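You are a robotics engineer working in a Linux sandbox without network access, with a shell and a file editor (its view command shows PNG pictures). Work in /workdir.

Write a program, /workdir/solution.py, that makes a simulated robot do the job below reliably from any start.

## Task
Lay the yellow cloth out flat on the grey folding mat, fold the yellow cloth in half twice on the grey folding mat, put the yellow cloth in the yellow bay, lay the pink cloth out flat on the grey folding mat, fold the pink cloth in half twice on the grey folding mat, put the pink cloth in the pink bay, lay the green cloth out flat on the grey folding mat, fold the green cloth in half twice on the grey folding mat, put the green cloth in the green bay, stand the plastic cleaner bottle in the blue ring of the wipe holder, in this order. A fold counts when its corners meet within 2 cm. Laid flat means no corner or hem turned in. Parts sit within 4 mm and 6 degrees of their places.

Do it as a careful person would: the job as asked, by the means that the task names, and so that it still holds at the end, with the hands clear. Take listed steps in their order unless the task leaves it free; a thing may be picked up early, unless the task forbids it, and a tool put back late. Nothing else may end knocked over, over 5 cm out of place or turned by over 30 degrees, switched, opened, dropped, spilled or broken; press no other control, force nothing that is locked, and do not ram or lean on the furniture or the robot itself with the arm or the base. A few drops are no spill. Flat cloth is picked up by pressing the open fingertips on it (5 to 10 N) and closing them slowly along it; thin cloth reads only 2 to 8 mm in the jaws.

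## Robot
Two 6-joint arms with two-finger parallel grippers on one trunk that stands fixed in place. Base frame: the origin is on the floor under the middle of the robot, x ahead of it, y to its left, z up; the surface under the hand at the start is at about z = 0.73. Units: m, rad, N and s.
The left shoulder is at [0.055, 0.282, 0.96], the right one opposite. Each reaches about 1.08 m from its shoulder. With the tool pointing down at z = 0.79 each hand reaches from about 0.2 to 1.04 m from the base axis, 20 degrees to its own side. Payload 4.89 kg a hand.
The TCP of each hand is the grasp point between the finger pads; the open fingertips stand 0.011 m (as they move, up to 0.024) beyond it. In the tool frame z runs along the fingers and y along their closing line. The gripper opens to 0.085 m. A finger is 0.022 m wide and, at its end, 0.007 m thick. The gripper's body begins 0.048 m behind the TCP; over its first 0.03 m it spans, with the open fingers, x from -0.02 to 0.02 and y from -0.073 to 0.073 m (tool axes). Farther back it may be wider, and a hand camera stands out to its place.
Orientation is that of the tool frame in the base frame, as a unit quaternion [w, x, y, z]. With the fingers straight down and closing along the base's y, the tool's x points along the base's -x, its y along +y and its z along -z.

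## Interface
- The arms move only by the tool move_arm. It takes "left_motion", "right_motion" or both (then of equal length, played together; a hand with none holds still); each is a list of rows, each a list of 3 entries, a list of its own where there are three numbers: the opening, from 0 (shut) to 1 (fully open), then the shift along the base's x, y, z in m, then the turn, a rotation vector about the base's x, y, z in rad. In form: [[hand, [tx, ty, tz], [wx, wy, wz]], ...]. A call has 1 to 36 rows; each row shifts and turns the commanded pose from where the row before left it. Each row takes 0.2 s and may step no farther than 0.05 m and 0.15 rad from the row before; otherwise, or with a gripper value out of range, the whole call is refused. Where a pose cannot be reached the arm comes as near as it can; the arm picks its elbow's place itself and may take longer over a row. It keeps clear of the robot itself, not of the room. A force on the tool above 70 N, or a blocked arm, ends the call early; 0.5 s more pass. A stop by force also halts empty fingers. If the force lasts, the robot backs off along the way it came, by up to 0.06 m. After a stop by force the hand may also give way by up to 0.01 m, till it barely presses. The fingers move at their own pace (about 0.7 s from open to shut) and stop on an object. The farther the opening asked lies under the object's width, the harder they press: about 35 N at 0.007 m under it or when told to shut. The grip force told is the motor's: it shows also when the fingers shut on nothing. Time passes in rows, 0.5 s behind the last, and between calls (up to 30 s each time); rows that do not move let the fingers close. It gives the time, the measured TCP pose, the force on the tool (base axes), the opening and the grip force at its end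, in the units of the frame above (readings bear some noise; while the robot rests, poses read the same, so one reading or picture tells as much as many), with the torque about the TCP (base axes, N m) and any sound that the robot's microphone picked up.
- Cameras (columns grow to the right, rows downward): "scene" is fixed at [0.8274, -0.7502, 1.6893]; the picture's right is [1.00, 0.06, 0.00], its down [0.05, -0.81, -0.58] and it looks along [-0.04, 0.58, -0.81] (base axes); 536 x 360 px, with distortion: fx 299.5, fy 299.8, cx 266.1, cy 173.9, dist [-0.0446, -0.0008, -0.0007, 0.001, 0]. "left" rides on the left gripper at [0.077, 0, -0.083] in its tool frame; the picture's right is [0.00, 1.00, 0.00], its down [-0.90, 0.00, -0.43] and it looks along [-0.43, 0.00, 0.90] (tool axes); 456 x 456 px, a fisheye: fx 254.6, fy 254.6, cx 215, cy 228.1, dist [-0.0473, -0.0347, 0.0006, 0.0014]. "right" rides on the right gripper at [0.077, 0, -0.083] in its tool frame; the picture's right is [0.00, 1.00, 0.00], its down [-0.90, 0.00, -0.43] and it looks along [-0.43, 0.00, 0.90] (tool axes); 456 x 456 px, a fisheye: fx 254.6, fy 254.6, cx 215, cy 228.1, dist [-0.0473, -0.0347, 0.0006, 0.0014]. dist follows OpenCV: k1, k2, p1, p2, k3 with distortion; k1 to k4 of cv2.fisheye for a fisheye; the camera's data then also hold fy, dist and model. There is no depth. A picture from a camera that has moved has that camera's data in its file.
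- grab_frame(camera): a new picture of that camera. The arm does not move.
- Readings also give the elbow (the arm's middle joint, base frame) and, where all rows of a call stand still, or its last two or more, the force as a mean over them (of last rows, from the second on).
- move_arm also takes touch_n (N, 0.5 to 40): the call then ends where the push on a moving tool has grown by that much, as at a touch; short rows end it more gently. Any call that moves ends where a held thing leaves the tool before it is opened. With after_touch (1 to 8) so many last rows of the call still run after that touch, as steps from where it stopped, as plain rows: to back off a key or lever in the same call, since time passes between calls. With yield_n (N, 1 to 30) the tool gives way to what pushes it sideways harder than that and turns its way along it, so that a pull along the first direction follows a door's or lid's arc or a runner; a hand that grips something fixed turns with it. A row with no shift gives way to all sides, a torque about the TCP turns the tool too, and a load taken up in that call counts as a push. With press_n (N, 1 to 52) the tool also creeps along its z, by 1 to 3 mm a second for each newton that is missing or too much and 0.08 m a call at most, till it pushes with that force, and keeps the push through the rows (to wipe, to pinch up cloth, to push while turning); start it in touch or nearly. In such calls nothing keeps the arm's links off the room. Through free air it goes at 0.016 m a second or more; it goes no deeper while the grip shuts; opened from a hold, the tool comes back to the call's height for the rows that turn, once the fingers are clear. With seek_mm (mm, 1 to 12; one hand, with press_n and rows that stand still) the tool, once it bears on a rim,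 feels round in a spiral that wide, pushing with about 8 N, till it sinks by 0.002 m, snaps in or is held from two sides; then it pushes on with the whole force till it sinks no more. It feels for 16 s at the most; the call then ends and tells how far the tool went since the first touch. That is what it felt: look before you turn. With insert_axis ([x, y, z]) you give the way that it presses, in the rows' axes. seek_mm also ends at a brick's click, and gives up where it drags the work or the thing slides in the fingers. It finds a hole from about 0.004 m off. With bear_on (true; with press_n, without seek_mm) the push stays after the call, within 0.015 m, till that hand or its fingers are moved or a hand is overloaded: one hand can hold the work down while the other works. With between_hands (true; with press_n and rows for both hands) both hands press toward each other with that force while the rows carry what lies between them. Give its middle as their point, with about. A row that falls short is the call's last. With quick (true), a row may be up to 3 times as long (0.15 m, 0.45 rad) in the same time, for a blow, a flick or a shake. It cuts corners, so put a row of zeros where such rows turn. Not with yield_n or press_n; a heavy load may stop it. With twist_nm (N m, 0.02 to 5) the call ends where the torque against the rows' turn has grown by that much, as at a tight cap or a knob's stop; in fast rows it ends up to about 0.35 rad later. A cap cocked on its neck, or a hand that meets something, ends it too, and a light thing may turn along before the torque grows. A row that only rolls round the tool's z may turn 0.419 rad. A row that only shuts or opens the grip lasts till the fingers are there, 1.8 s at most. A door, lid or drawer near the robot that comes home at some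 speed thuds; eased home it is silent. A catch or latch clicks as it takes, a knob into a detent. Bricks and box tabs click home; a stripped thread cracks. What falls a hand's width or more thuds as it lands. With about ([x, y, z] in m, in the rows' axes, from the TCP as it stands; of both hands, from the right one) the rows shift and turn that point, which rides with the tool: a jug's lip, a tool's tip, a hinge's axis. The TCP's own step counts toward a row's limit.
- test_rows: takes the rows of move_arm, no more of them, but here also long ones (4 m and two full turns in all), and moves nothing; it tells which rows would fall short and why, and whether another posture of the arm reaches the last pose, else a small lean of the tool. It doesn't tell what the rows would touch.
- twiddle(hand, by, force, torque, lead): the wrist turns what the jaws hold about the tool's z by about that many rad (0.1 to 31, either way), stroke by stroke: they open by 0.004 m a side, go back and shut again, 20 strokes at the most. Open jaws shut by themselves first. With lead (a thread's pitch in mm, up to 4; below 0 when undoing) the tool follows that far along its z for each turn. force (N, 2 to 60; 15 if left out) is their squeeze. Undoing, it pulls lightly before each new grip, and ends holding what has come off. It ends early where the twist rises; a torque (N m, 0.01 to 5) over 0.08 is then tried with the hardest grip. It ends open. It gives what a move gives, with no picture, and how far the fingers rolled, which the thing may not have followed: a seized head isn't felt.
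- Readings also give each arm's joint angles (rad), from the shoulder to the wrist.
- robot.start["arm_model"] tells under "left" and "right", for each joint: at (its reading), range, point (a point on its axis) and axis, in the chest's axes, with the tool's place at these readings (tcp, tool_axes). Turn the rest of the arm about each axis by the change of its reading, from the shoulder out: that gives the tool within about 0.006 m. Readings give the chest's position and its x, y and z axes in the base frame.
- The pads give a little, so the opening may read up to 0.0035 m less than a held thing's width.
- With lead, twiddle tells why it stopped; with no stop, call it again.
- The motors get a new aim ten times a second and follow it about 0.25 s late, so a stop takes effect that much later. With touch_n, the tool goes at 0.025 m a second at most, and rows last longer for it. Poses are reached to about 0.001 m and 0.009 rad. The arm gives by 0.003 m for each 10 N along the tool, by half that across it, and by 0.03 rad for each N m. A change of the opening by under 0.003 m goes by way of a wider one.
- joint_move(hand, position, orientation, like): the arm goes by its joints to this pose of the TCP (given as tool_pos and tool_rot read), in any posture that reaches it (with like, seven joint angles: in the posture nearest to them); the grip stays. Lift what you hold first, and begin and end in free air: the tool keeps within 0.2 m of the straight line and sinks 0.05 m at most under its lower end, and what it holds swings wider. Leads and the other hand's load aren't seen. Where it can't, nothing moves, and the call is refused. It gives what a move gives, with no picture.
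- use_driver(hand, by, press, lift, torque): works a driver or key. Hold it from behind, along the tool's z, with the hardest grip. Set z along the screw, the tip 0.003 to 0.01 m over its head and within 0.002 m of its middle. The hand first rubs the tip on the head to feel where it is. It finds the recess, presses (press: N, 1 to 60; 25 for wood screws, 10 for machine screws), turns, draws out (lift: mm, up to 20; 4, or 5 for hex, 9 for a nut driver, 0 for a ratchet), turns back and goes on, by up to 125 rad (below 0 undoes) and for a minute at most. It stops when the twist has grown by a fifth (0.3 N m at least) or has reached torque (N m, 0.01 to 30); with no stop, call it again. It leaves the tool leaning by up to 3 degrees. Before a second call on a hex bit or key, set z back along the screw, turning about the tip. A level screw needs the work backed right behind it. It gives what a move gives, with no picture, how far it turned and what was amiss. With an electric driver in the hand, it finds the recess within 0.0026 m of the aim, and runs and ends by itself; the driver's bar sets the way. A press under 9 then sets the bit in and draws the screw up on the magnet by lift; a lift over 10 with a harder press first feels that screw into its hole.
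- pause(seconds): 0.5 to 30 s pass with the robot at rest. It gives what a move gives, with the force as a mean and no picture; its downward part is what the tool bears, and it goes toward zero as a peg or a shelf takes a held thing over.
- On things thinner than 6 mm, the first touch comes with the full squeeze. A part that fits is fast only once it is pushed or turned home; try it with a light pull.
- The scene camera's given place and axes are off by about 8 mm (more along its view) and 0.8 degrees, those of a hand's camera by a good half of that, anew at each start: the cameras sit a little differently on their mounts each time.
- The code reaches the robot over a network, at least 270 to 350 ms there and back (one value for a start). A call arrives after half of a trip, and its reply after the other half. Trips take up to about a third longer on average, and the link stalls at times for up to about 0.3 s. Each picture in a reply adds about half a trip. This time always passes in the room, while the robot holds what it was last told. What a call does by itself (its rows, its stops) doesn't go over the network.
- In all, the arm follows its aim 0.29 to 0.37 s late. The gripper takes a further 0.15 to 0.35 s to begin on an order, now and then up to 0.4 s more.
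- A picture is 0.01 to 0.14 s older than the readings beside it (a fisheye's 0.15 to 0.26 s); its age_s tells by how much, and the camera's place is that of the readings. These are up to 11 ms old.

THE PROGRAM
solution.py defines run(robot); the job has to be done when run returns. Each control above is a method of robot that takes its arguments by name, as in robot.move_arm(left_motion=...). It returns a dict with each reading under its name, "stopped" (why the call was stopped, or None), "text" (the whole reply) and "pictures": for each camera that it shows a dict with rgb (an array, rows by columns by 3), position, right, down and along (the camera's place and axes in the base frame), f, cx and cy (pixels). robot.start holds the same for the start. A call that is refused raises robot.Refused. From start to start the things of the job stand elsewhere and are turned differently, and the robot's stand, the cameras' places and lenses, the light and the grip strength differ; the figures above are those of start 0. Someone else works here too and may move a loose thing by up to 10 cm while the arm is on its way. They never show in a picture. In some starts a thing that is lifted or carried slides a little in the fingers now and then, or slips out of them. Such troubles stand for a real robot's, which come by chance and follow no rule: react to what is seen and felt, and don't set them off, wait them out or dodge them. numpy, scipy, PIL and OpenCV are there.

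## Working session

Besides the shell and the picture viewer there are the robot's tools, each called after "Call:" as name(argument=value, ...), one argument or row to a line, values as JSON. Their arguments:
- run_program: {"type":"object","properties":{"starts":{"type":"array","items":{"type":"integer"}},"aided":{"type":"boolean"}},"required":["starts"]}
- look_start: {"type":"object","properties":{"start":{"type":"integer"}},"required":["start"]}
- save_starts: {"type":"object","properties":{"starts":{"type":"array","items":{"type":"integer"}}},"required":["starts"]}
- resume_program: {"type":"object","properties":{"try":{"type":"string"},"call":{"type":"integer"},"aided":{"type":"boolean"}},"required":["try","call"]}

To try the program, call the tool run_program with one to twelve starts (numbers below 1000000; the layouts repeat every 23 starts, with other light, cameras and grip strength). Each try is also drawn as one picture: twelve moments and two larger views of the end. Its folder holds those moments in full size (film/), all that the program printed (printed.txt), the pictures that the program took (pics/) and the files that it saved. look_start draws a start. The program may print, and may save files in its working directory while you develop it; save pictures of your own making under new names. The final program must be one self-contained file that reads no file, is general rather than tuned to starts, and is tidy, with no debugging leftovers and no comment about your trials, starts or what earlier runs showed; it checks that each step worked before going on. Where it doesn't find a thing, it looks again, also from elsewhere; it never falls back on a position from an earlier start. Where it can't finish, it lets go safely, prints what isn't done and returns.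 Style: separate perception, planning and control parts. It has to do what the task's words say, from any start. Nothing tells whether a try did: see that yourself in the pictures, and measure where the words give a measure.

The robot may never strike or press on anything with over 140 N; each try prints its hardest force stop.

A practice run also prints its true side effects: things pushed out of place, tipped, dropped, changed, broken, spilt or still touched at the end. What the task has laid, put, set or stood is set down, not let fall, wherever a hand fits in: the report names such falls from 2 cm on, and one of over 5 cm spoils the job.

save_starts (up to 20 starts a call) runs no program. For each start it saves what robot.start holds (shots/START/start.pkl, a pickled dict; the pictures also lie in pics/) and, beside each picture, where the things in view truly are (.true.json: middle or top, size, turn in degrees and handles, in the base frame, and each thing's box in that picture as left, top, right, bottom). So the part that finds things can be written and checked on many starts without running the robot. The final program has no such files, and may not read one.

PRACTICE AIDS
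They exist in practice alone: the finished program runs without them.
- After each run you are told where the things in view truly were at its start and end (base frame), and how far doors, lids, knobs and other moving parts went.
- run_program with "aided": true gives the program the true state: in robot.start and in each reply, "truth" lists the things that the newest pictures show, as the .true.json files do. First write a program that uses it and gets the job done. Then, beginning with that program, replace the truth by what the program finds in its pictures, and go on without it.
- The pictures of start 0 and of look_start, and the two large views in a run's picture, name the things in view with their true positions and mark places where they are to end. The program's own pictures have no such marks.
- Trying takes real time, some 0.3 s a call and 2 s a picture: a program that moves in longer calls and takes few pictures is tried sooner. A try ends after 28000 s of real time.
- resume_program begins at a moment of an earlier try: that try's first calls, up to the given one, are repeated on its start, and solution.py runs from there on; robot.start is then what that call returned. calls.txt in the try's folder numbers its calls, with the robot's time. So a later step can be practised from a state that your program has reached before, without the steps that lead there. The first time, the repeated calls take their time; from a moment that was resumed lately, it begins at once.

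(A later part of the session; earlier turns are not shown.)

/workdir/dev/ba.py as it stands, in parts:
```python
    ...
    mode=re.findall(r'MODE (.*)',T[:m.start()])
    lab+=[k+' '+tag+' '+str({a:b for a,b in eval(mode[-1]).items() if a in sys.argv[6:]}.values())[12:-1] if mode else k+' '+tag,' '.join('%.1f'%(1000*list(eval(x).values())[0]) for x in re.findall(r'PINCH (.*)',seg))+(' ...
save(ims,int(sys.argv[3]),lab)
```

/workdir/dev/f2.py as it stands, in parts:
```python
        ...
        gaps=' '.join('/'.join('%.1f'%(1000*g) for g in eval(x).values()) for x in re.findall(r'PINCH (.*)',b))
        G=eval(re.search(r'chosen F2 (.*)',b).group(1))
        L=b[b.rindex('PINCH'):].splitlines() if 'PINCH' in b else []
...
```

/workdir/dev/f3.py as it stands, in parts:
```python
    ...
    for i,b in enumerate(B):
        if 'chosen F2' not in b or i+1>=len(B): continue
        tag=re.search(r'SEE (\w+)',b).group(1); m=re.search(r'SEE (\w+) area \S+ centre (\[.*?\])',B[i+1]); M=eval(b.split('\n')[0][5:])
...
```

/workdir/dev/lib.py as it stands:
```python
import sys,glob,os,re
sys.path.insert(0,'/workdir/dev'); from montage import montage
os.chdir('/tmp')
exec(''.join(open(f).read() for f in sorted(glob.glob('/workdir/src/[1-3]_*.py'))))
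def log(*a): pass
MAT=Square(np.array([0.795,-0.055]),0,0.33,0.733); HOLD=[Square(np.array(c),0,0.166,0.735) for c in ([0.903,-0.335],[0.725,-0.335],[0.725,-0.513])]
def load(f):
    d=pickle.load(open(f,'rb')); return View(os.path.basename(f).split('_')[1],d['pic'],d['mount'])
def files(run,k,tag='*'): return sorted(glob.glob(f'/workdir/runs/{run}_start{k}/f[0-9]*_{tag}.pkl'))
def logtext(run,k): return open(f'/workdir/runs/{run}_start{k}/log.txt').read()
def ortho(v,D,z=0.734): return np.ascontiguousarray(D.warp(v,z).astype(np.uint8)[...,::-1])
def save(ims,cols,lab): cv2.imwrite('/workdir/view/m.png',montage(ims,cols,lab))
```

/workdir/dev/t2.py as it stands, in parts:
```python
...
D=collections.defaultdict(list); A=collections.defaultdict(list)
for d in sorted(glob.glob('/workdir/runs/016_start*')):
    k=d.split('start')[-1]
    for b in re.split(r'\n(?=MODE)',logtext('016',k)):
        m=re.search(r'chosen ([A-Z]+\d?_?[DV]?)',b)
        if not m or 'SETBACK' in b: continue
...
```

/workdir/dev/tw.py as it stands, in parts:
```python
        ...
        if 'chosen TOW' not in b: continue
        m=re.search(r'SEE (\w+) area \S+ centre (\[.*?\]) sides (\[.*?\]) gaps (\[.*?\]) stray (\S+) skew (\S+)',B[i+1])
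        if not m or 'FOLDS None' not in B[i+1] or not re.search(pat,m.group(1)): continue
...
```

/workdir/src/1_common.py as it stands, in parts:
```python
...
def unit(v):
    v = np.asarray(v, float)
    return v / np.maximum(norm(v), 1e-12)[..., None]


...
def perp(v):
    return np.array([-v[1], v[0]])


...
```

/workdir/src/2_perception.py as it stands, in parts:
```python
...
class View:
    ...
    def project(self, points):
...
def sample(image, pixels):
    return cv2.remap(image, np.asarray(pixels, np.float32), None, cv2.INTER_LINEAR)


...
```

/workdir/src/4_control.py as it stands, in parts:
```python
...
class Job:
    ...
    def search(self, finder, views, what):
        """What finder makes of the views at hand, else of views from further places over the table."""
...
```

View /workdir/view/m.png

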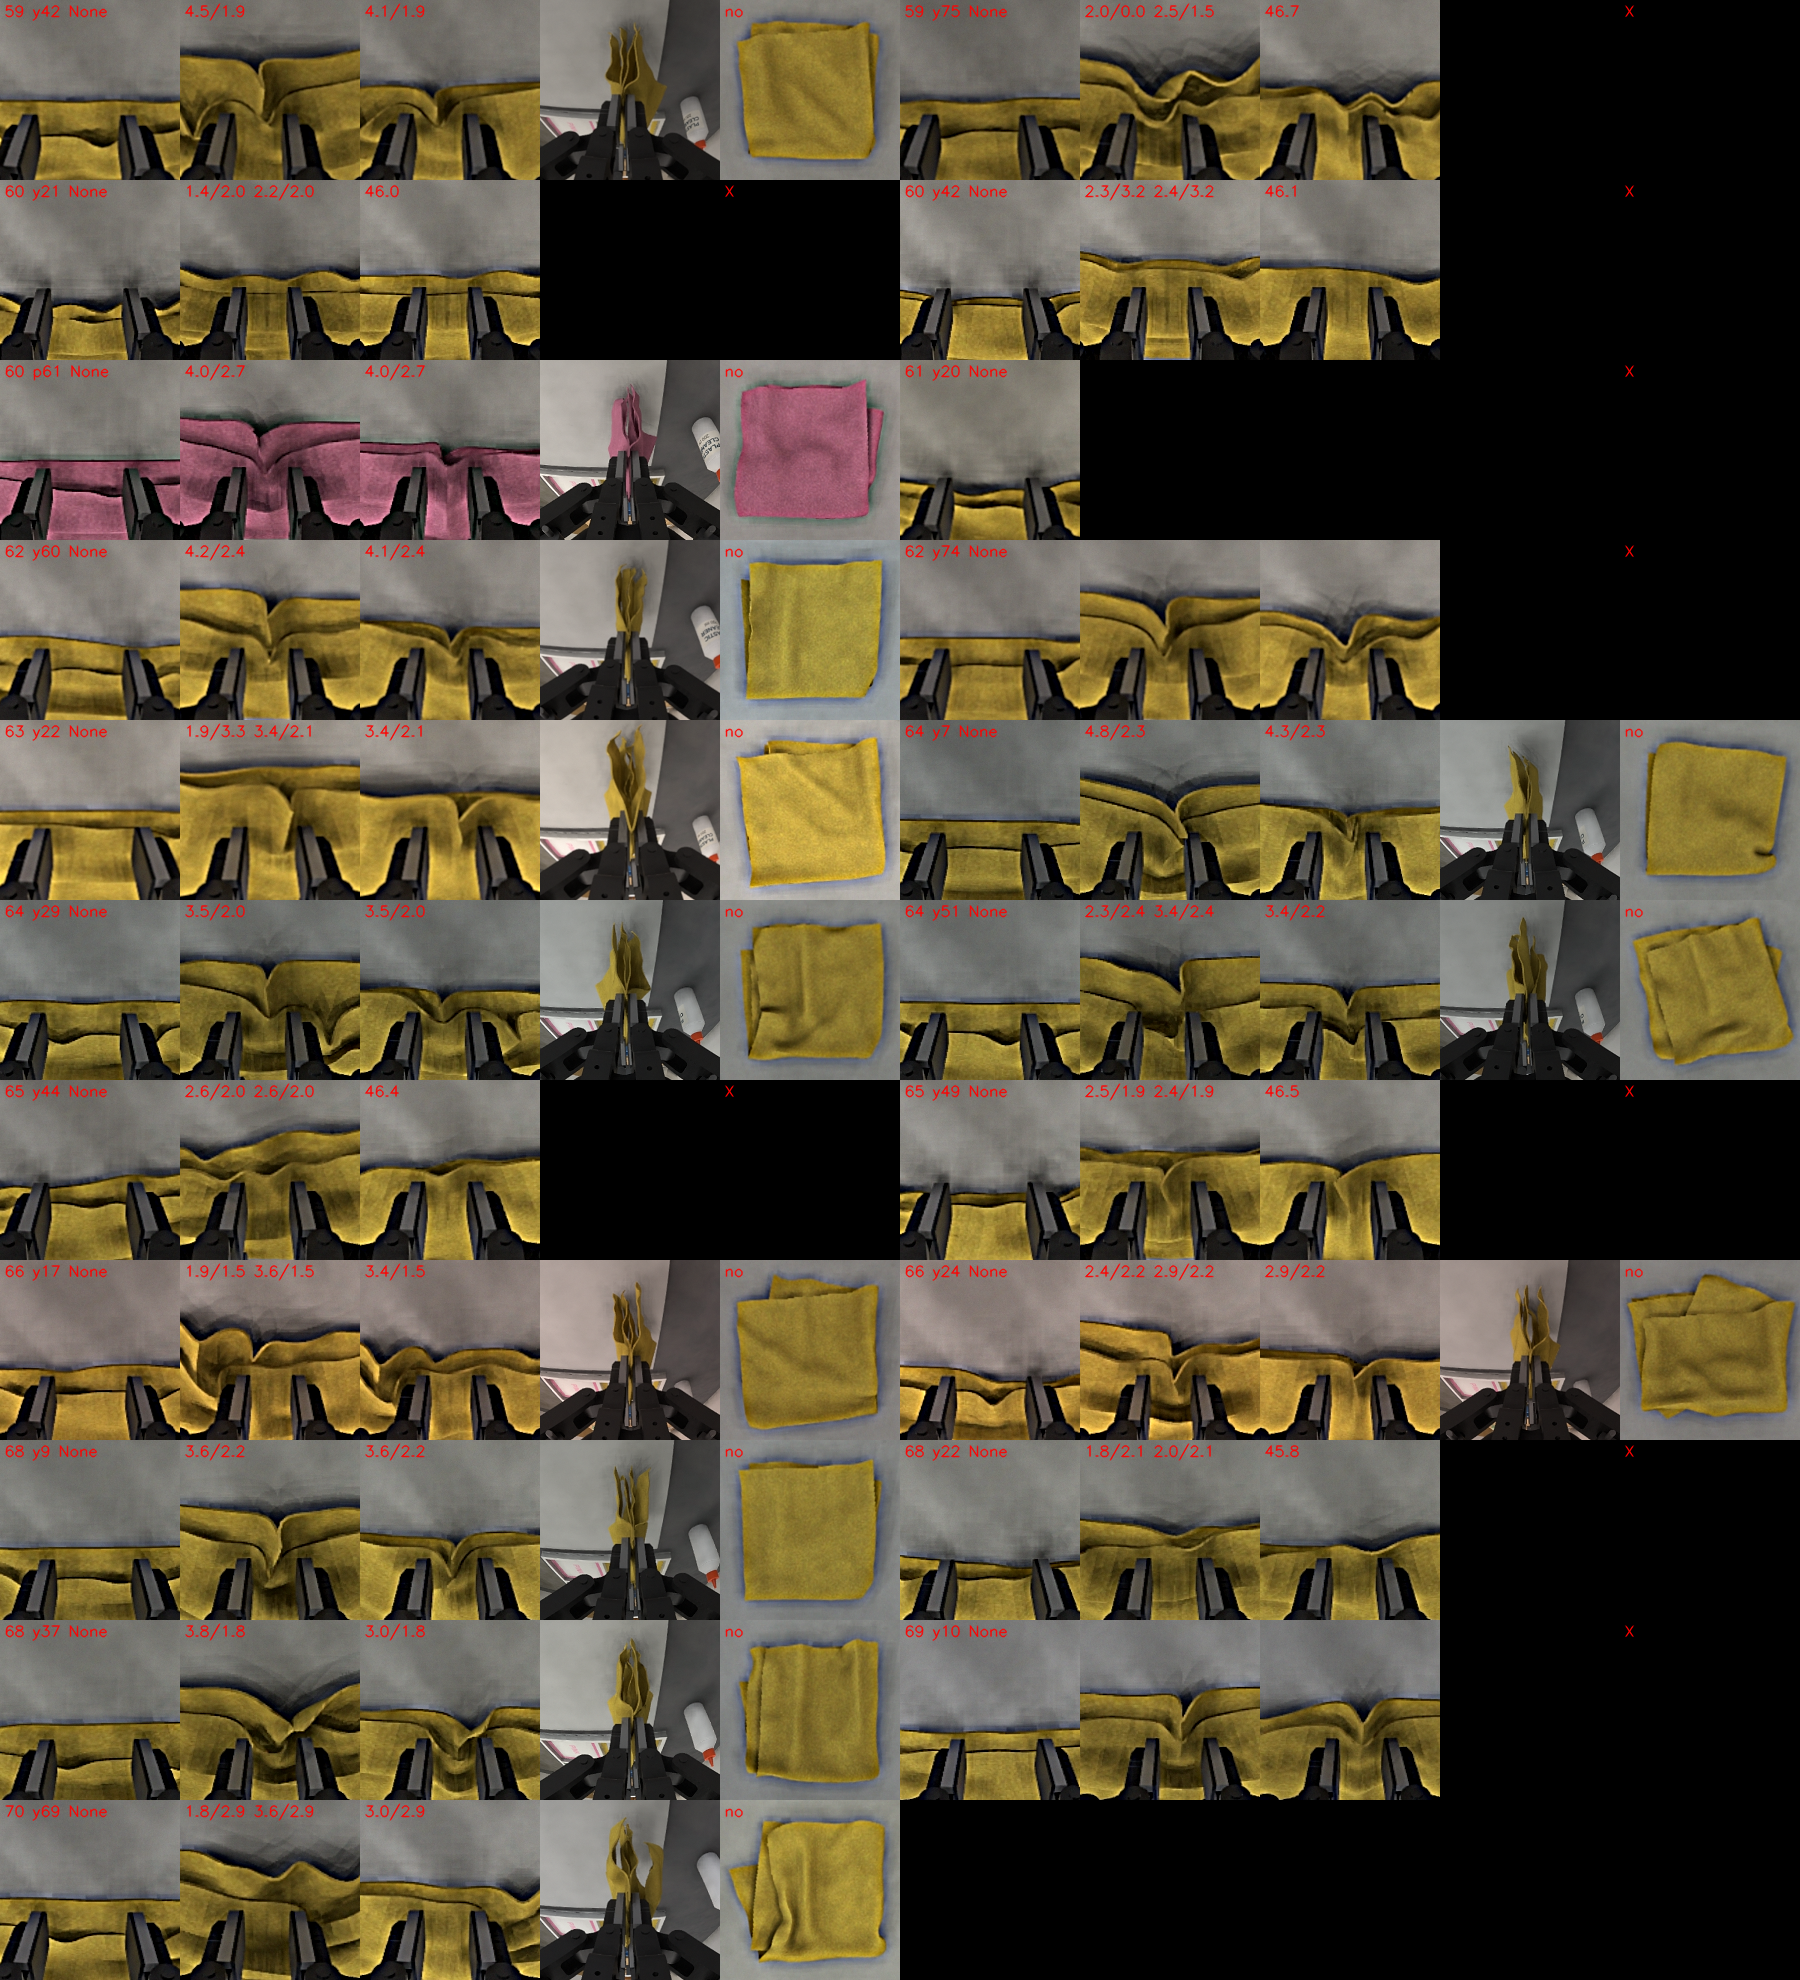

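```bash
cd /workdir; for k in 59 60 61 62 63 64 65 66 67 68 69 70; do grep -E "^(SEE|QUART|FOLDS)" runs/016_start$k/log.txt | awk -v k=$k '/^SEE/{t=$2} /^QUART/{q=$0} /^FOLDS/{if(q!="")print k,t,q,$2; q=""}'; done | grep None; python3 dev/pr.py 015 200 'A' 0 18
```

```text
59 y43 QUART 0.0086 0.0123 [0.009, 0.018, 0.0049] 1.0339 0.158 None
60 p62 QUART 0.005 0.0152 [0.0263, 0.0052, 0.0021] 1.0163 0.1831 None
62 y61 QUART 0.0061 0.0016 [0.0035, 0.0019, 0.0144] 1.0057 0.0123 None
63 y23 QUART 0.0132 0.005 [0.0066, 0.0034, 0.0167] 1.0303 0.0722 None
64 y8 QUART 0.004 0.01 [0.0046, 0.0121, 0.0071] 0.9641 0.2 None
64 y30 QUART 0.0055 0.0106 [0.0056, 0.002, 0.0151] 1.0291 0.0831 None
64 y52 QUART 0.0038 0.0187 [0.0075, 0.0127, 0.0058] 0.9833 0.1025 None
66 y18 QUART 0.0189 0.0083 [0.0073, 0.0027, 0.0279] 1.0671 0.2076 None
66 y25 QUART 0.0153 0.029 [0.0097, 0.0241, 0.0059] 1.048 0.2761 None
68 y10 QUART 0.0089 0.006 [0.0014, 0.0163, 0.0076] 1.0025 0.1394 None
68 y38 QUART 0.0116 0.0027 [0.005, 0.0017, 0.012] 0.9802 0.1746 None
70 y70 QUART 0.0129 0.0238 [0.0068, 0.006, 0.0346] 1.049 0.186 None
4
```

View /workdir/view/m.png

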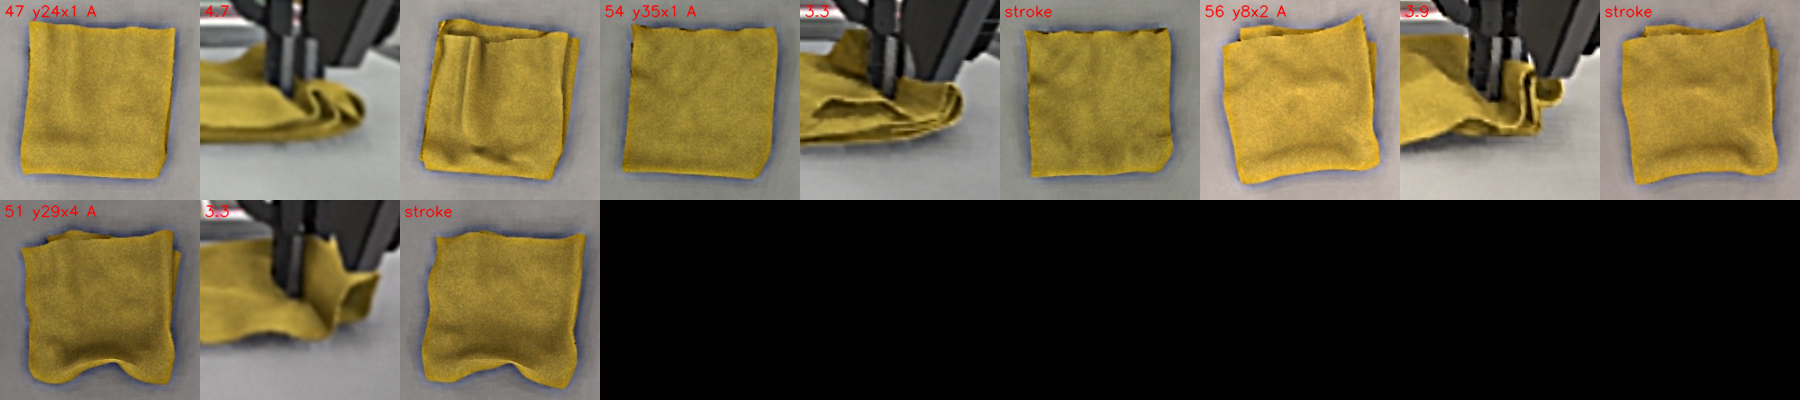

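```bash
cd /workdir; cat dev/x15.py; python3 - <<'E'
exec(open('/workdir/dev/lib.py').read())
for d in sorted(glob.glob('/workdir/runs/015_start*')):
    k=d.split('start')[-1]; T=logtext('015',k)
    for m in re.finditer(r'PRACTICE (\w+?)x(\d) (\w+) (\w+)',T):
        base,n,name,stroke=m.groups(); tag=f'{base}x{n}'
        after=re.search(rf'SEE {tag} area \S+ centre (\[.*?\]) sides (\[.*?\])',T)
        if not after or stroke!='True': continue
        seg=T[m.end():after.start()]; calls=re.split(r'\n(?=t \d)',seg); i=max(j for j,c in enumerate(calls) if 'press_n' in c)
        P=lambda c:re.search(r'right (\[.*?\]) err.*F (\[.*?\]) gap (\S+)',c).groups()
        print(k,tag,name,P(calls[i-1]),P(calls[i]),after.groups())
E
```

```text
def scoop(pose, out, step):
    still, floor = pose.tip - pose.gap / 2 * at(out, 0), pose.tip[2] - finger_dip(pose)
    for gap in np.linspace(pose.gap, 0, 9)[1:]:
        lean = min(step / (gap + 0.007), 0.4)
        new = Pose(pose.pos, pose.yaw, gap, -lean * out)
        yield new.moved(at(still[:2] + gap / 2 * np.cos(lean) * out, floor + finger_dip(new)) - new.tip)

VAR = dict(A=dict(bite=.034), B=dict(bite=.034, step=.003), C=dict(bite=.018, step=.003), D=dict(bite=.05, step=.003),
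           E=dict(bite=.034, step=.003, first=True), F=dict(across=True), G=dict(bite=.034, step=.002, press=22.0), H=dict(bite=.026, step=.005))
def practice(job, cloth, crease, middle, name, stroke):
    plan, arms, v = job.plan, job.arms, VAR[name]
    q = cloth.quad; side = np.argmax(q.normals @ crease)
    if v.get('first'): side = max(((side + 1) % 4, (side - 1) % 4), key=lambda k: q.normals[k] @ (middle - q.centre))
    out = q.normals[side]; edge = cloth.border_point(q.middles[side])
    if v.get('across'):
        grip = Grip(edge - 0.0155 * out, out, out, -0.002 * out, lean=-0.3 * out, firm=True); reachout = 0.058
    else:
        bite = v['bite']; gap = max(bite + 0.008, 0.03); reachout = 0.064 - 0.4 * bite
        lean = v['step'] / (gap + 0.007) if 'step' in v else 0.06
        grip = Grip(edge + (gap / 2 - bite) * out, perp(out), out, -0.004 * out, gap, lean=-lean * out, drift=-gap / 2 * out, firm=True)
        if 'step' in v: OPT['scoop'] = lambda pose: scoop(pose, out, v['step'])
    OPT['press'] = v.get('press', 9.0)
    way = plan.mat.normals()[2]; track = lay_track(0.1, 0.062, 0.01)
    park = plan.park
    try:
        for dy in (0.16, 0.19, 0.22):
            view = reaching('left', at(plan.mat.centre - 0.04 * way + [0, dy], TABLE_Z + 0.07), -np.pi / 2, OPEN, np.array([0, -0.7]))
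            plan.park = lambda hand: view if hand == 'left' else park(hand)
            go = plan.carry(arms.poses, {'right': grip}, plan.mat.centre + reachout * way, way, [(track[0][0], 0.17), *track], plan.mat.z, tilt=0.4)
            if go: break
        plan.park = park
        if not go: raise Setback('no practice plan')
        log('PRACTICE', arms.tag, name, stroke, out, way)
        tag = arms.tag
        def shot(kind, hands): arms.tag = kind + tag; [arms.look(h) for h in hands]; arms.tag = tag
        job.pinch(go); shot('s1', HANDS)
    finally:
        plan.park = park; OPT.pop('scoop', 0); OPT.pop('press')
    arms.move(*go.lift, {}, {}, hands=['right'], stride=0.035); shot('s2', ['left'])
    arms.move(*go.lay, hands=['right'], stride=0.035); shot('s3', ['left'])
    if stroke:
        pose = arms.poses['right']; flat = replace(pose, lean=LEVEL); flat = flat.moved(at(pose.tip, plan.mat.z + 0.005) - flat.tip)
        g = 0.044 if v.get('across') else v['bite'] + 0.008; mid = LEVEL if v.get('across') else -g / 2 * way
        arms.move({'right': flat}, hands=['right'])
        arms.move({}, {}, *[{'right': flat.moved(at(s * mid, 0) + (tip_length(0) - tip_length(s * g)) * flat.axis, s * g)} for s in (0.25, 0.4, 0.55, 0.7, 0.85, 1)], {}, {},
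                  hands=['right'], press_n=6)
        p = arms.poses['right']; job.go(plan.watch(), [{'right': p.moved(0.01 * UP)}, {'right': p.moved(0.08 * UP)}])
    else:
        job.release(['right'])
    turn = wrap(bearing(way) - bearing(out))
    return turned(crease, turn), plan.mat.centre + turned(middle - q.centre, turn)

_job, _folds = run, Job.folds_of
def run(robot):
    k = int(round(robot.start['pictures']['scene']['f'] * 100))
    rng = np.random.default_rng(k + 3); t0 = time.time(); order = []
    def vary():
        OPT.update(hem='L', slow=0.035, pin=bool(rng.random() < 0.7), peel=float(rng.choice([0.02, 0.024, 0.028])))
        log('MODE', {k: v for k, v in OPT.items() if not callable(v)})
    def cap(folds):
        if time.time() - t0 > 2500 and folds is None: raise KeyboardInterrupt
    def folds_of(job, cloth, progress):
        folds = _folds(job, cloth, progress)
        if folds == 2:
            base, colour = job.arms.tag, {c[0]: c for c in CLOTHS}[job.arms.tag[0]]; OPT['peek'] = False
            for n in range(1, 7):
                if time.time() - t0 > 2900: raise KeyboardInterrupt
                if not order: order.extend(rng.permutation(list(VAR)))
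                job.arms.tag = '%sx%d' % (base, n)
                progress.crease, progress.middle = practice(job, cloth, progress.crease, progress.middle, str(order.pop()), bool(rng.random() < 0.4))
                cloth.__dict__.update(job.see(colour).__dict__); job.closeup(cloth.quad.centre)
                if not 0.7 < cloth.area / 0.128 ** 2 < 1.35: break
            job.arms.tag = base
        return folds
    Job.folds_of = folds_of
    OPT.update(vary=vary, cap=cap)
    try: _job(robot)
    except KeyboardInterrupt: print('time cap')
47 y24x2 E ('[0.7427, -0.0546, 0.7614]', '[-0.1, -0.1, 1.4]', '0.0057') ('[0.7638, -0.0547, 0.7578]', '[-1.7, -0.2, 3.0]', '0.0424') ('[0.7942, -0.0516]', '[0.1242, 0.1348, 0.1373, 0.1178]')
49 y6x3 G ('[0.7475, -0.0586, 0.7637]', '[-0.9, -0.7, 11.9]', '0.0041') ('[0.7679, -0.0587, 0.7579]', '[-0.5, 1.1, 4.1]', '0.0422') ('[0.8008, -0.0606]', '[0.1128, 0.1797, 0.1361, 0.1151]')
49 y6x6 A ('[0.747, -0.0598, 0.762]', '[2.6, -1.0, 5.2]', '0.0031') ('[0.7673, -0.0595, 0.7573]', '[0.0, 0.4, 3.9]', '0.0419') ('[0.8033, -0.059]', '[0.1346, 0.1534, 0.1764, 0.0902]')
50 y20x2 B ('[0.7467, -0.0571, 0.7618]', '[3.1, 0.2, 5.4]', '0.0033') ('[0.7677, -0.0574, 0.7562]', '[-0.3, 0.8, 5.3]', '0.0424') ('[0.8173, -0.0906]', '[0.2074, 0.1262, 0.0803, 0.1994]')
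50 y20x4 F ('[0.7371, -0.0539, 0.7634]', '[2.4, -0.7, 6.3]', '0.003') ('[0.7352, -0.0541, 0.7566]', '[-1.0, 0.6, 7.4]', '0.0448') ('[0.804, -0.044]', '[0.1298, 0.1246, 0.1191, 0.1277]')
50 y20x6 H ('[0.744, -0.0563, 0.7628]', '[1.1, -0.6, 2.9]', '0.0025') ('[0.7604, -0.0567, 0.7568]', '[-1.2, -0.2, 4.6]', '0.0354') ('[0.8247, -0.0565]', '[0.122, 0.133, 0.1711, 0.0673]')
51 y29x2 B ('[0.7459, -0.0577, 0.7611]', '[1.0, -0.2, 3.0]', '0.0036') ('[0.7671, -0.0575, 0.7565]', '[-0.5, 0.6, 4.0]', '0.0429') ('[0.7963, -0.0511]', '[0.1111, 0.1269, 0.1557, 0.1159]')
51 y29x3 C ('[0.7404, -0.0573, 0.7622]', '[-0.9, 2.2, 4.0]', '0.0042') ('[0.7528, -0.0581, 0.7582]', '[-2.2, -1.4, 4.4]', '0.0281') ('[0.7872, -0.0535]', '[0.114, 0.1133, 0.1448, 0.1239]')
51 y29x4 A ('[0.7482, -0.0545, 0.7657]', '[2.5, 2.0, 8.9]', '0.0038') ('[0.7675, -0.0561, 0.7587]', '[-1.0, -0.5, 3.8]', '0.0425') ('[0.7959, -0.0611]', '[0.1161, 0.1252, 0.1191, 0.1189]')
51 y29x5 F ('[0.7377, -0.0557, 0.7638]', '[3.2, 0.5, 6.2]', '0.0039') ('[0.7361, -0.0551, 0.7584]', '[0.6, -0.5, 4.9]', '0.0451') ('[0.7859, -0.055]', '[0.1544, 0.0955, 0.1107, 0.1566]')
51 y29x6 D ('[0.7529, -0.057, 0.7658]', '[-1.4, -1.1, 12.1]', '0.0066') ('[0.7814, -0.0576, 0.7551]', '[0.2, 1.4, 4.8]', '0.0594') ('[0.8063, -0.0556]', '[0.1573, 0.1284, 0.1181, 0.1053]')
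52 y10x2 F ('[0.7377, -0.056, 0.7626]', '[1.3, 0.4, 5.2]', '0.002') ('[0.7367, -0.0556, 0.7571]', '[-1.1, -0.9, 7.0]', '0.0445') ('[0.7902, -0.0648]', '[0.1841, 0.1117, 0.1216, 0.0984]')
53 y23x4 E ('[0.7452, -0.0526, 0.7619]', '[1.7, -1.0, 2.5]', '0.0026') ('[0.7657, -0.0533, 0.7572]', '[-0.5, 0.3, 2.9]', '0.0432') ('[0.8201, -0.023]', '[0.1393, 0.1593, 0.109, 0.1382]')
54 y21x2 D ('[0.7512, -0.0542, 0.7644]', '[0.4, -1.4, 5.7]', '0.0069') ('[0.7791, -0.054, 0.7556]', '[-0.3, 0.6, 3.9]', '0.0582') ('[0.7761, -0.0464]', '[0.1182, 0.1207, 0.1576, 0.1351]')
54 y21x3 F ('[0.734, -0.0537, 0.7628]', '[1.6, 0.8, 5.0]', '0.0018') ('[0.7334, -0.0535, 0.7569]', '[-0.5, 0.0, 5.1]', '0.0446') ('[0.8003, -0.0337]', '[0.1509, 0.136, 0.1582, 0.0941]')
54 y35x1 A ('[0.745, -0.0532, 0.7665]', '[1.8, 0.5, 10.3]', '0.0033') ('[0.7651, -0.0537, 0.7574]', '[0.1, -0.5, 5.4]', '0.0424') ('[0.7871, -0.0547]', '[0.1195, 0.1255, 0.1285, 0.1282]')
54 y35x5 B ('[0.7432, -0.0566, 0.7627]', '[0.5, -2.9, 7.1]', '0.0034') ('[0.7643, -0.057, 0.7574]', '[-0.8, 0.1, 4.1]', '0.0422') ('[0.802, -0.0729]', '[0.1139, 0.1521, 0.1445, 0.126]')
55 y10x1 E ('[0.7432, -0.0516, 0.7619]', '[1.4, -0.3, 2.3]', '0.0033') ('[0.7646, -0.0517, 0.7561]', '[1.8, -0.4, 4.3]', '0.051') ('[0.7973, -0.051]', '[0.1139, 0.1283, 0.1385, 0.1195]')
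55 y10x4 D ('[0.752, -0.0565, 0.7611]', '[0.4, 0.9, 2.5]', '0.0035') ('[0.7804, -0.0564, 0.7543]', '[-1.4, 0.1, 2.9]', '0.059') ('[0.8126, -0.0437]', '[0.1897, 0.1842, 0.0599, 0.1182]')
55 y10x6 H ('[0.7418, -0.0571, 0.7617]', '[-0.1, 0.6, 2.8]', '0.002') ('[0.7578, -0.0572, 0.758]', '[-1.4, -1.1, 2.7]', '0.0337') ('[0.8152, -0.0708]', '[0.1613, 0.0909, 0.1638, 0.1308]')
55 p18x3 C ('[0.7396, -0.0568, 0.7633]', '[2.5, -1.7, 6.6]', '0.0026') ('[0.7509, -0.0568, 0.7587]', '[-0.9, 0.5, 4.7]', '0.0261') ('[0.8119, -0.0758]', '[0.1503, 0.1233, 0.1811, 0.1037]')
55 p18x4 F ('[0.7366, -0.0541, 0.7635]', '[3.6, 0.9, 5.2]', '0.0028') ('[0.7353, -0.0543, 0.7572]', '[-0.1, 0.8, 5.4]', '0.0447') ('[0.8026, -0.0705]', '[0.1424, 0.1278, 0.1883, 0.0607]')
56 y8x1 B ('[0.7473, -0.0548, 0.761]', '[-0.5, 0.3, 1.0]', '0.0067') ('[0.7681, -0.0553, 0.7553]', '[-1.3, 0.6, 4.9]', '0.0431') ('[0.7909, -0.0536]', '[0.1102, 0.1215, 0.1429, 0.1373]')
56 y8x2 A ('[0.7463, -0.0562, 0.761]', '[0.1, 0.4, 2.2]', '0.0039') ('[0.7673, -0.0565, 0.7561]', '[0.7, -0.3, 4.2]', '0.0422') ('[0.7915, -0.06]', '[0.1122, 0.1213, 0.1441, 0.1356]')
56 y8x4 H ('[0.7437, -0.0534, 0.7654]', '[2.5, 2.6, 5.3]', '0.0019') ('[0.7606, -0.0546, 0.7576]', '[-0.9, -0.3, 6.1]', '0.0351') ('[0.7987, -0.0561]', '[0.1148, 0.1244, 0.1466, 0.1409]')
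56 p27x1 E ('[0.7453, -0.0528, 0.7629]', '[0.6, -1.2, 3.5]', '0.0028') ('[0.7663, -0.053, 0.7574]', '[0.1, -0.7, 3.6]', '0.0424') ('[0.8085, -0.0501]', '[0.115, 0.1349, 0.1352, 0.1175]')
56 p27x2 C ('[0.7388, -0.0572, 0.7636]', '[-1.2, -0.1, 6.9]', '0.0035') ('[0.7506, -0.0569, 0.7588]', '[-0.7, -0.8, 5.6]', '0.0265') ('[0.7985, -0.0635]', '[0.1261, 0.1293, 0.1339, 0.1165]')
56 p27x3 B ('[0.7474, -0.0544, 0.7622]', '[-0.1, -0.3, 3.8]', '0.003') ('[0.7683, -0.0547, 0.7573]', '[-1.4, -0.3, 3.2]', '0.0429') ('[0.798, -0.0551]', '[0.1203, 0.1254, 0.1308, 0.1281]')
56 p27x4 F ('[0.7372, -0.0544, 0.7638]', '[4.7, -0.4, 5.8]', '0.0029') ('[0.7352, -0.0546, 0.7579]', '[-0.1, -0.7, 5.2]', '0.0446') ('[0.7747, -0.0506]', '[0.1092, 0.1253, 0.1294, 0.1204]')
56 p27x5 H ('[0.7429, -0.0545, 0.7616]', '[-0.6, -0.2, 0.6]', '0.0034') ('[0.7597, -0.0543, 0.7565]', '[-0.2, 0.4, 5.1]', '0.0352') ('[0.7961, -0.0487]', '[0.1244, 0.1308, 0.1258, 0.1215]')
57 y9x4 G ('[0.7483, -0.0625, 0.7604]', '[-1.6, 1.2, 6.4]', '0.0032') ('[0.7702, -0.0631, 0.7569]', '[-0.5, 0.1, 6.5]', '0.0432') ('[0.8191, -0.0797]', '[0.2753, 0.1323, 0.121, 0.1649]')
57 p27x1 F ('[0.7359, -0.0563, 0.7624]', '[0.6, 1.4, 2.9]', '0.0021') ('[0.7361, -0.0562, 0.7565]', '[-0.7, -0.1, 6.7]', '0.0454') ('[0.8087, -0.0598]', '[0.1122, 0.1676, 0.0947, 0.1481]')
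57 p27x2 E ('[0.7431, -0.055, 0.762]', '[1.7, -1.4, 3.9]', '0.0034') ('[0.7631, -0.0549, 0.7556]', '[-0.5, 0.0, 3.9]', '0.045') ('[0.84, -0.0635]', '[0.0991, 0.1492, 0.1765, 0.1642]')
57 p27x4 A ('[0.7446, -0.0572, 0.7635]', '[0.6, 0.6, 1.3]', '0.003') ('[0.7652, -0.0573, 0.758]', '[-0.1, -0.1, 0.0]', '0.0421') ('[0.8144, -0.0663]', '[0.1196, 0.1259, 0.1524, 0.1834]')
58 y11x2 E ('[0.7426, -0.0553, 0.7619]', '[0.4, -0.5, 3.0]', '0.0021') ('[0.7636, -0.0556, 0.7576]', '[0.1, -0.4, 2.7]', '0.0429') ('[0.8091, -0.0323]', '[0.174, 0.1121, 0.146, 0.1587]')
58 y38x1 F ('[0.7361, -0.0565, 0.7631]', '[4.5, 0.1, 5.4]', '0.0038') ('[0.7345, -0.0565, 0.7574]', '[-0.8, -0.4, 6.8]', '0.0452') ('[0.7771, -0.051]', '[0.0953, 0.1411, 0.139, 0.1074]')
58 y38x2 A ('[0.7458, -0.0571, 0.7626]', '[0.1, -2.7, 5.8]', '0.0037') ('[0.7666, -0.0564, 0.7583]', '[-1.1, -0.4, 3.0]', '0.0435') ('[0.7977, -0.0366]', '[0.1108, 0.1236, 0.1478, 0.0986]')
58 y38x5 G ('[0.747, -0.0578, 0.7599]', '[1.1, 1.3, 4.6]', '0.0019') ('[0.7674, -0.058, 0.7554]', '[-2.7, 0.6, 5.3]', '0.0437') ('[0.8272, -0.0632]', '[0.1141, 0.1691, 0.1322, 0.1289]')
```

```bash
cd /workdir; cat > dev/ob.py <<'E'
"""python3 dev/ob.py RUN S COLS lo hi [ortho]: oblique looks at the corners"""
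exec(open('/workdir/dev/lib.py').read())
S=int(sys.argv[2]); ims=[];lab=[]
for f in sorted(glob.glob(f'/workdir/runs/{sys.argv[1]}_start*/f*_obay*.pkl'))[int(sys.argv[4]):int(sys.argv[5])]:
    tag=f.split('obay')[1][:-4]; k=f.split('start')[1].split('/')[0]; v=load(f)
    ims.append(cv2.resize(v.rgb[:330,50:380,::-1],(S,S),interpolation=cv2.INTER_CUBIC)); lab.append(k+' '+tag)
save(ims,int(sys.argv[3]),lab)
E
python3 dev/ob.py 016 370 5 0 20
```

```text
(no output)
```

View /workdir/view/m.png

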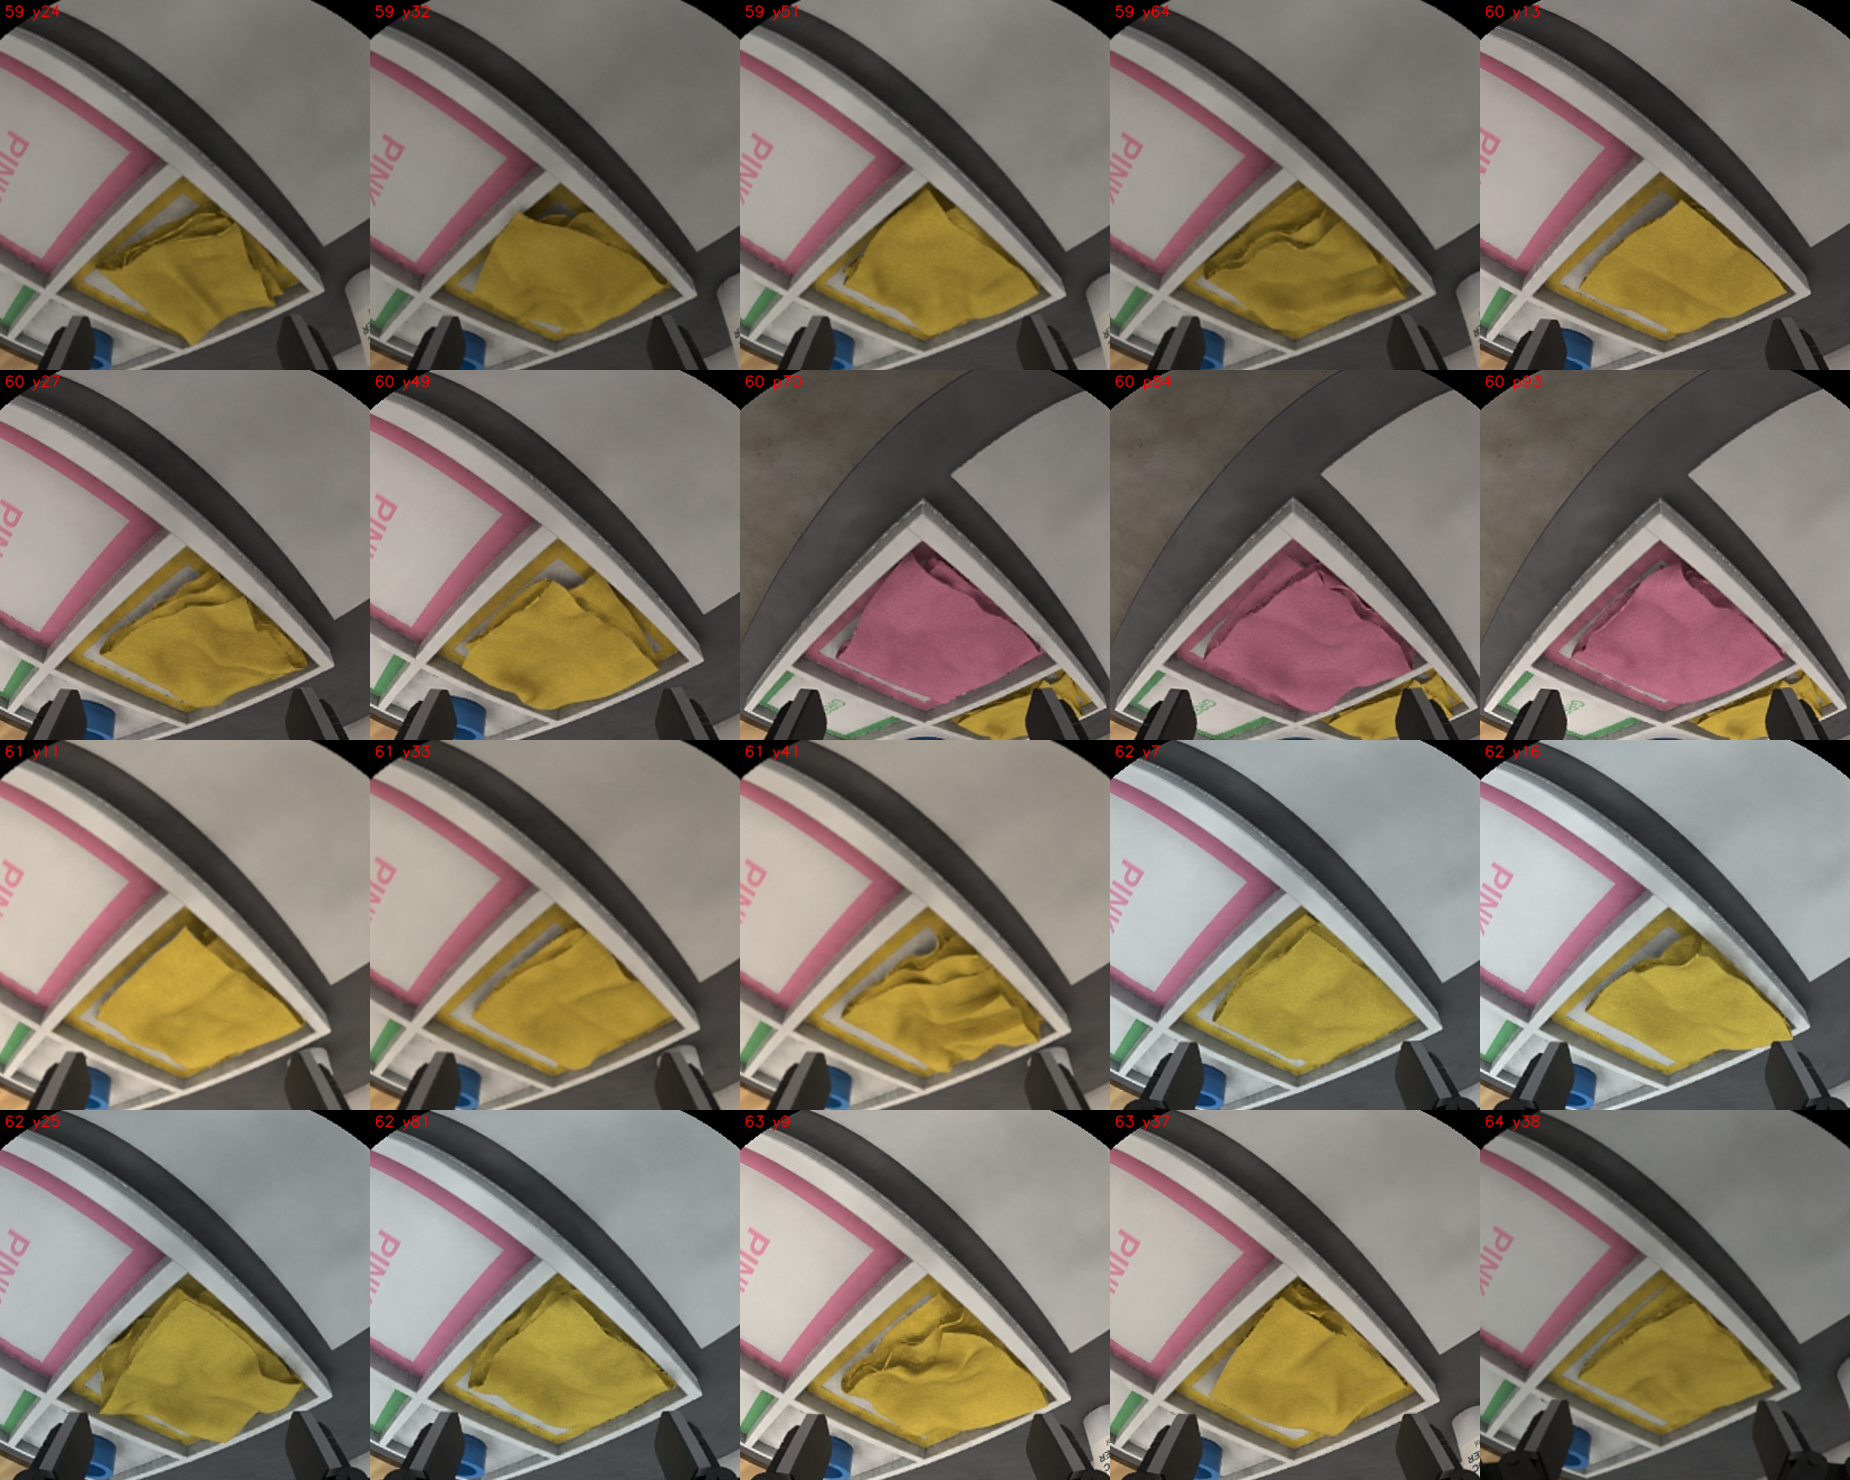

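```bash
cd /workdir; cat > dev/t3.py <<'E'
exec(open('/workdir/dev/lib.py').read())
S=150; ims=[];lab=[];R=[]
def sharp(g,a=2): g=g.astype(np.float32); return np.clip(g+a*(g-cv2.GaussianBlur(g,(0,0),6)),0,255).astype(np.uint8)
for d in sorted(glob.glob('/workdir/runs/016_start*')):
    k=d.split('start')[-1]; B=re.split(r'\n(?=MODE)',logtext('016',k))
    for b,n in zip(B,B[1:]):
        if 'chosen F2' not in b: continue
        tag,c,sides=re.search(r'SEE (\w+) area \S+ centre (\[.*?\]) sides (\[.*?\])',b).groups(); e=1000*np.sort(eval(sides))[:2].mean()-128
        g=eval(re.search(r'chosen F2 (.*)',b).group(1))['left']; P=[eval(x)['left'] for x in re.findall(r'PINCH (.*)',b)]
        ok='FOLDS 2' in n; F=files('016',k,'p'+tag); v=load(F[0]); out=unit(np.array(g[0])-eval(c)); u=np.linspace(-0.03,0.03,S)
        xy=np.array(g[0])+0.0105*out-u[:,None,None]*out-u[None,:,None]*perp(out)
        im=sharp(sample(v.rgb,v.project(np.dstack([xy,np.full((S,S),0.7345)])))[...,::-1]); im[S//2,:20]=(255,0,0); im[S//2,-20:]=(255,0,0)
        R.append((P[0] if P else 0,im,f'{k} {tag} e{e:.0f} '+('' if ok else 'BAD'),'/'.join('%.1f'%(1000*p) for p in P)))
R.sort(key=lambda r:r[0])
for _,im,l,p in R: cv2.putText(im,p,(2,S-5),0,0.45,(255,255,255),1,cv2.LINE_AA)
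save([r[1] for r in R],12,[r[2] for r in R])
E
python3 dev/t3.py
```

```text
(no output)
```

View /workdir/view/m.png

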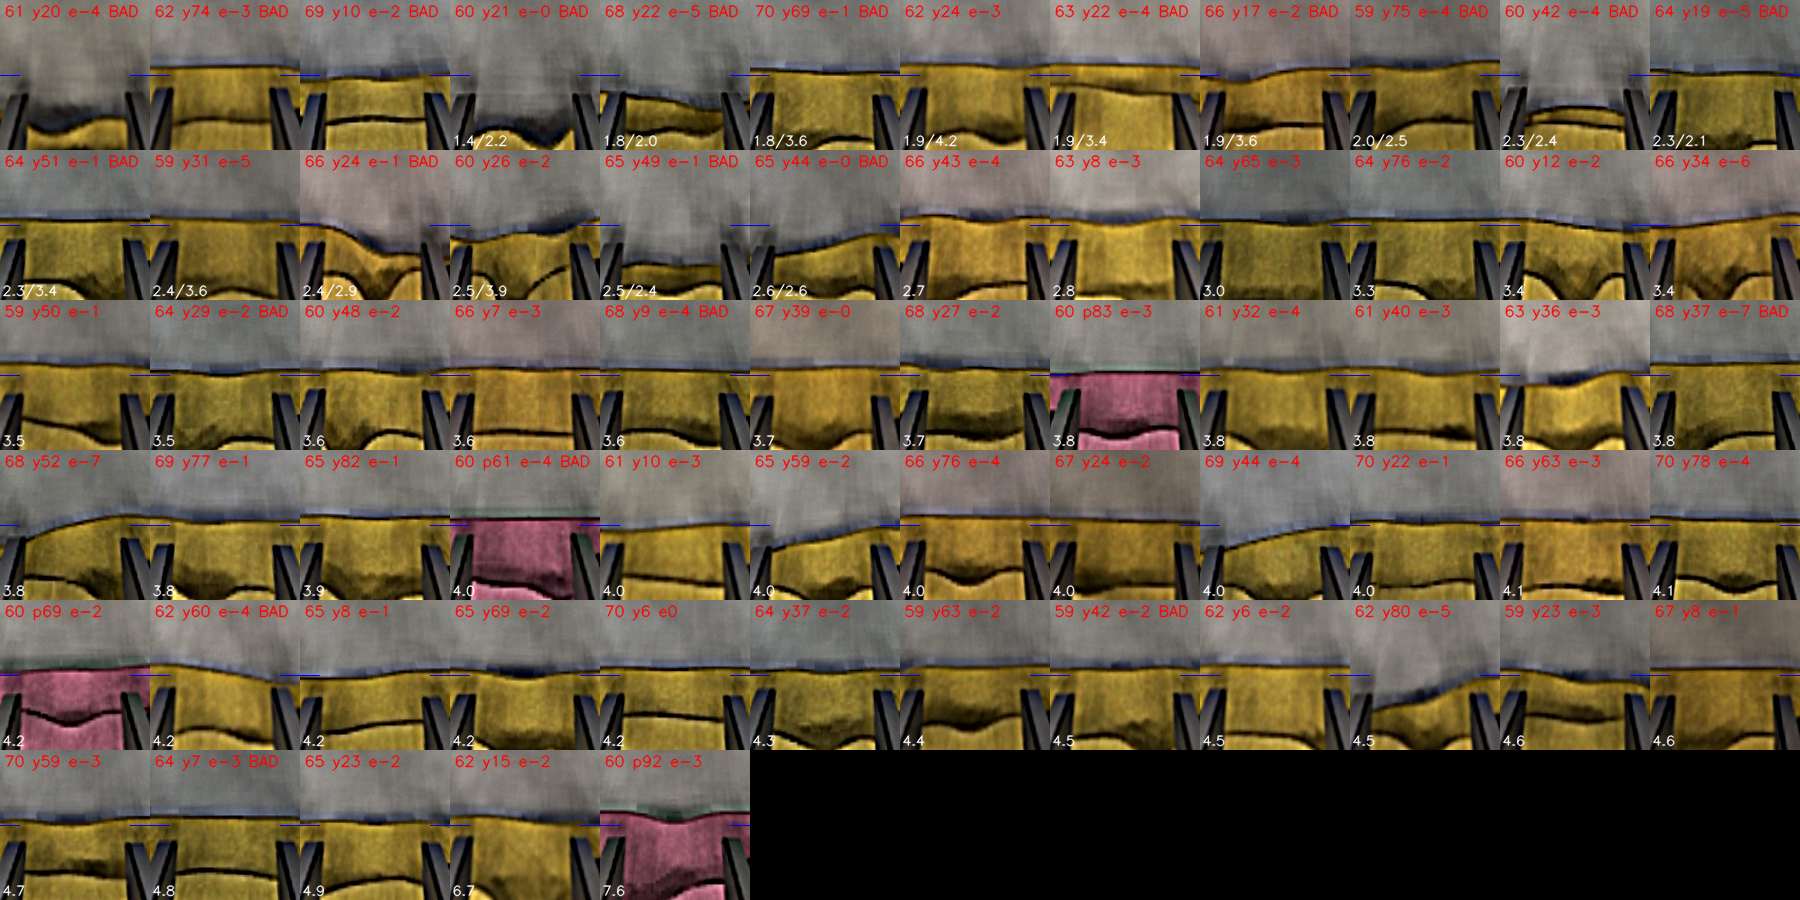

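```bash
cd /workdir; python3 dev/ba.py 016 230 8 24 44 bite
```

```text
(no output)
```

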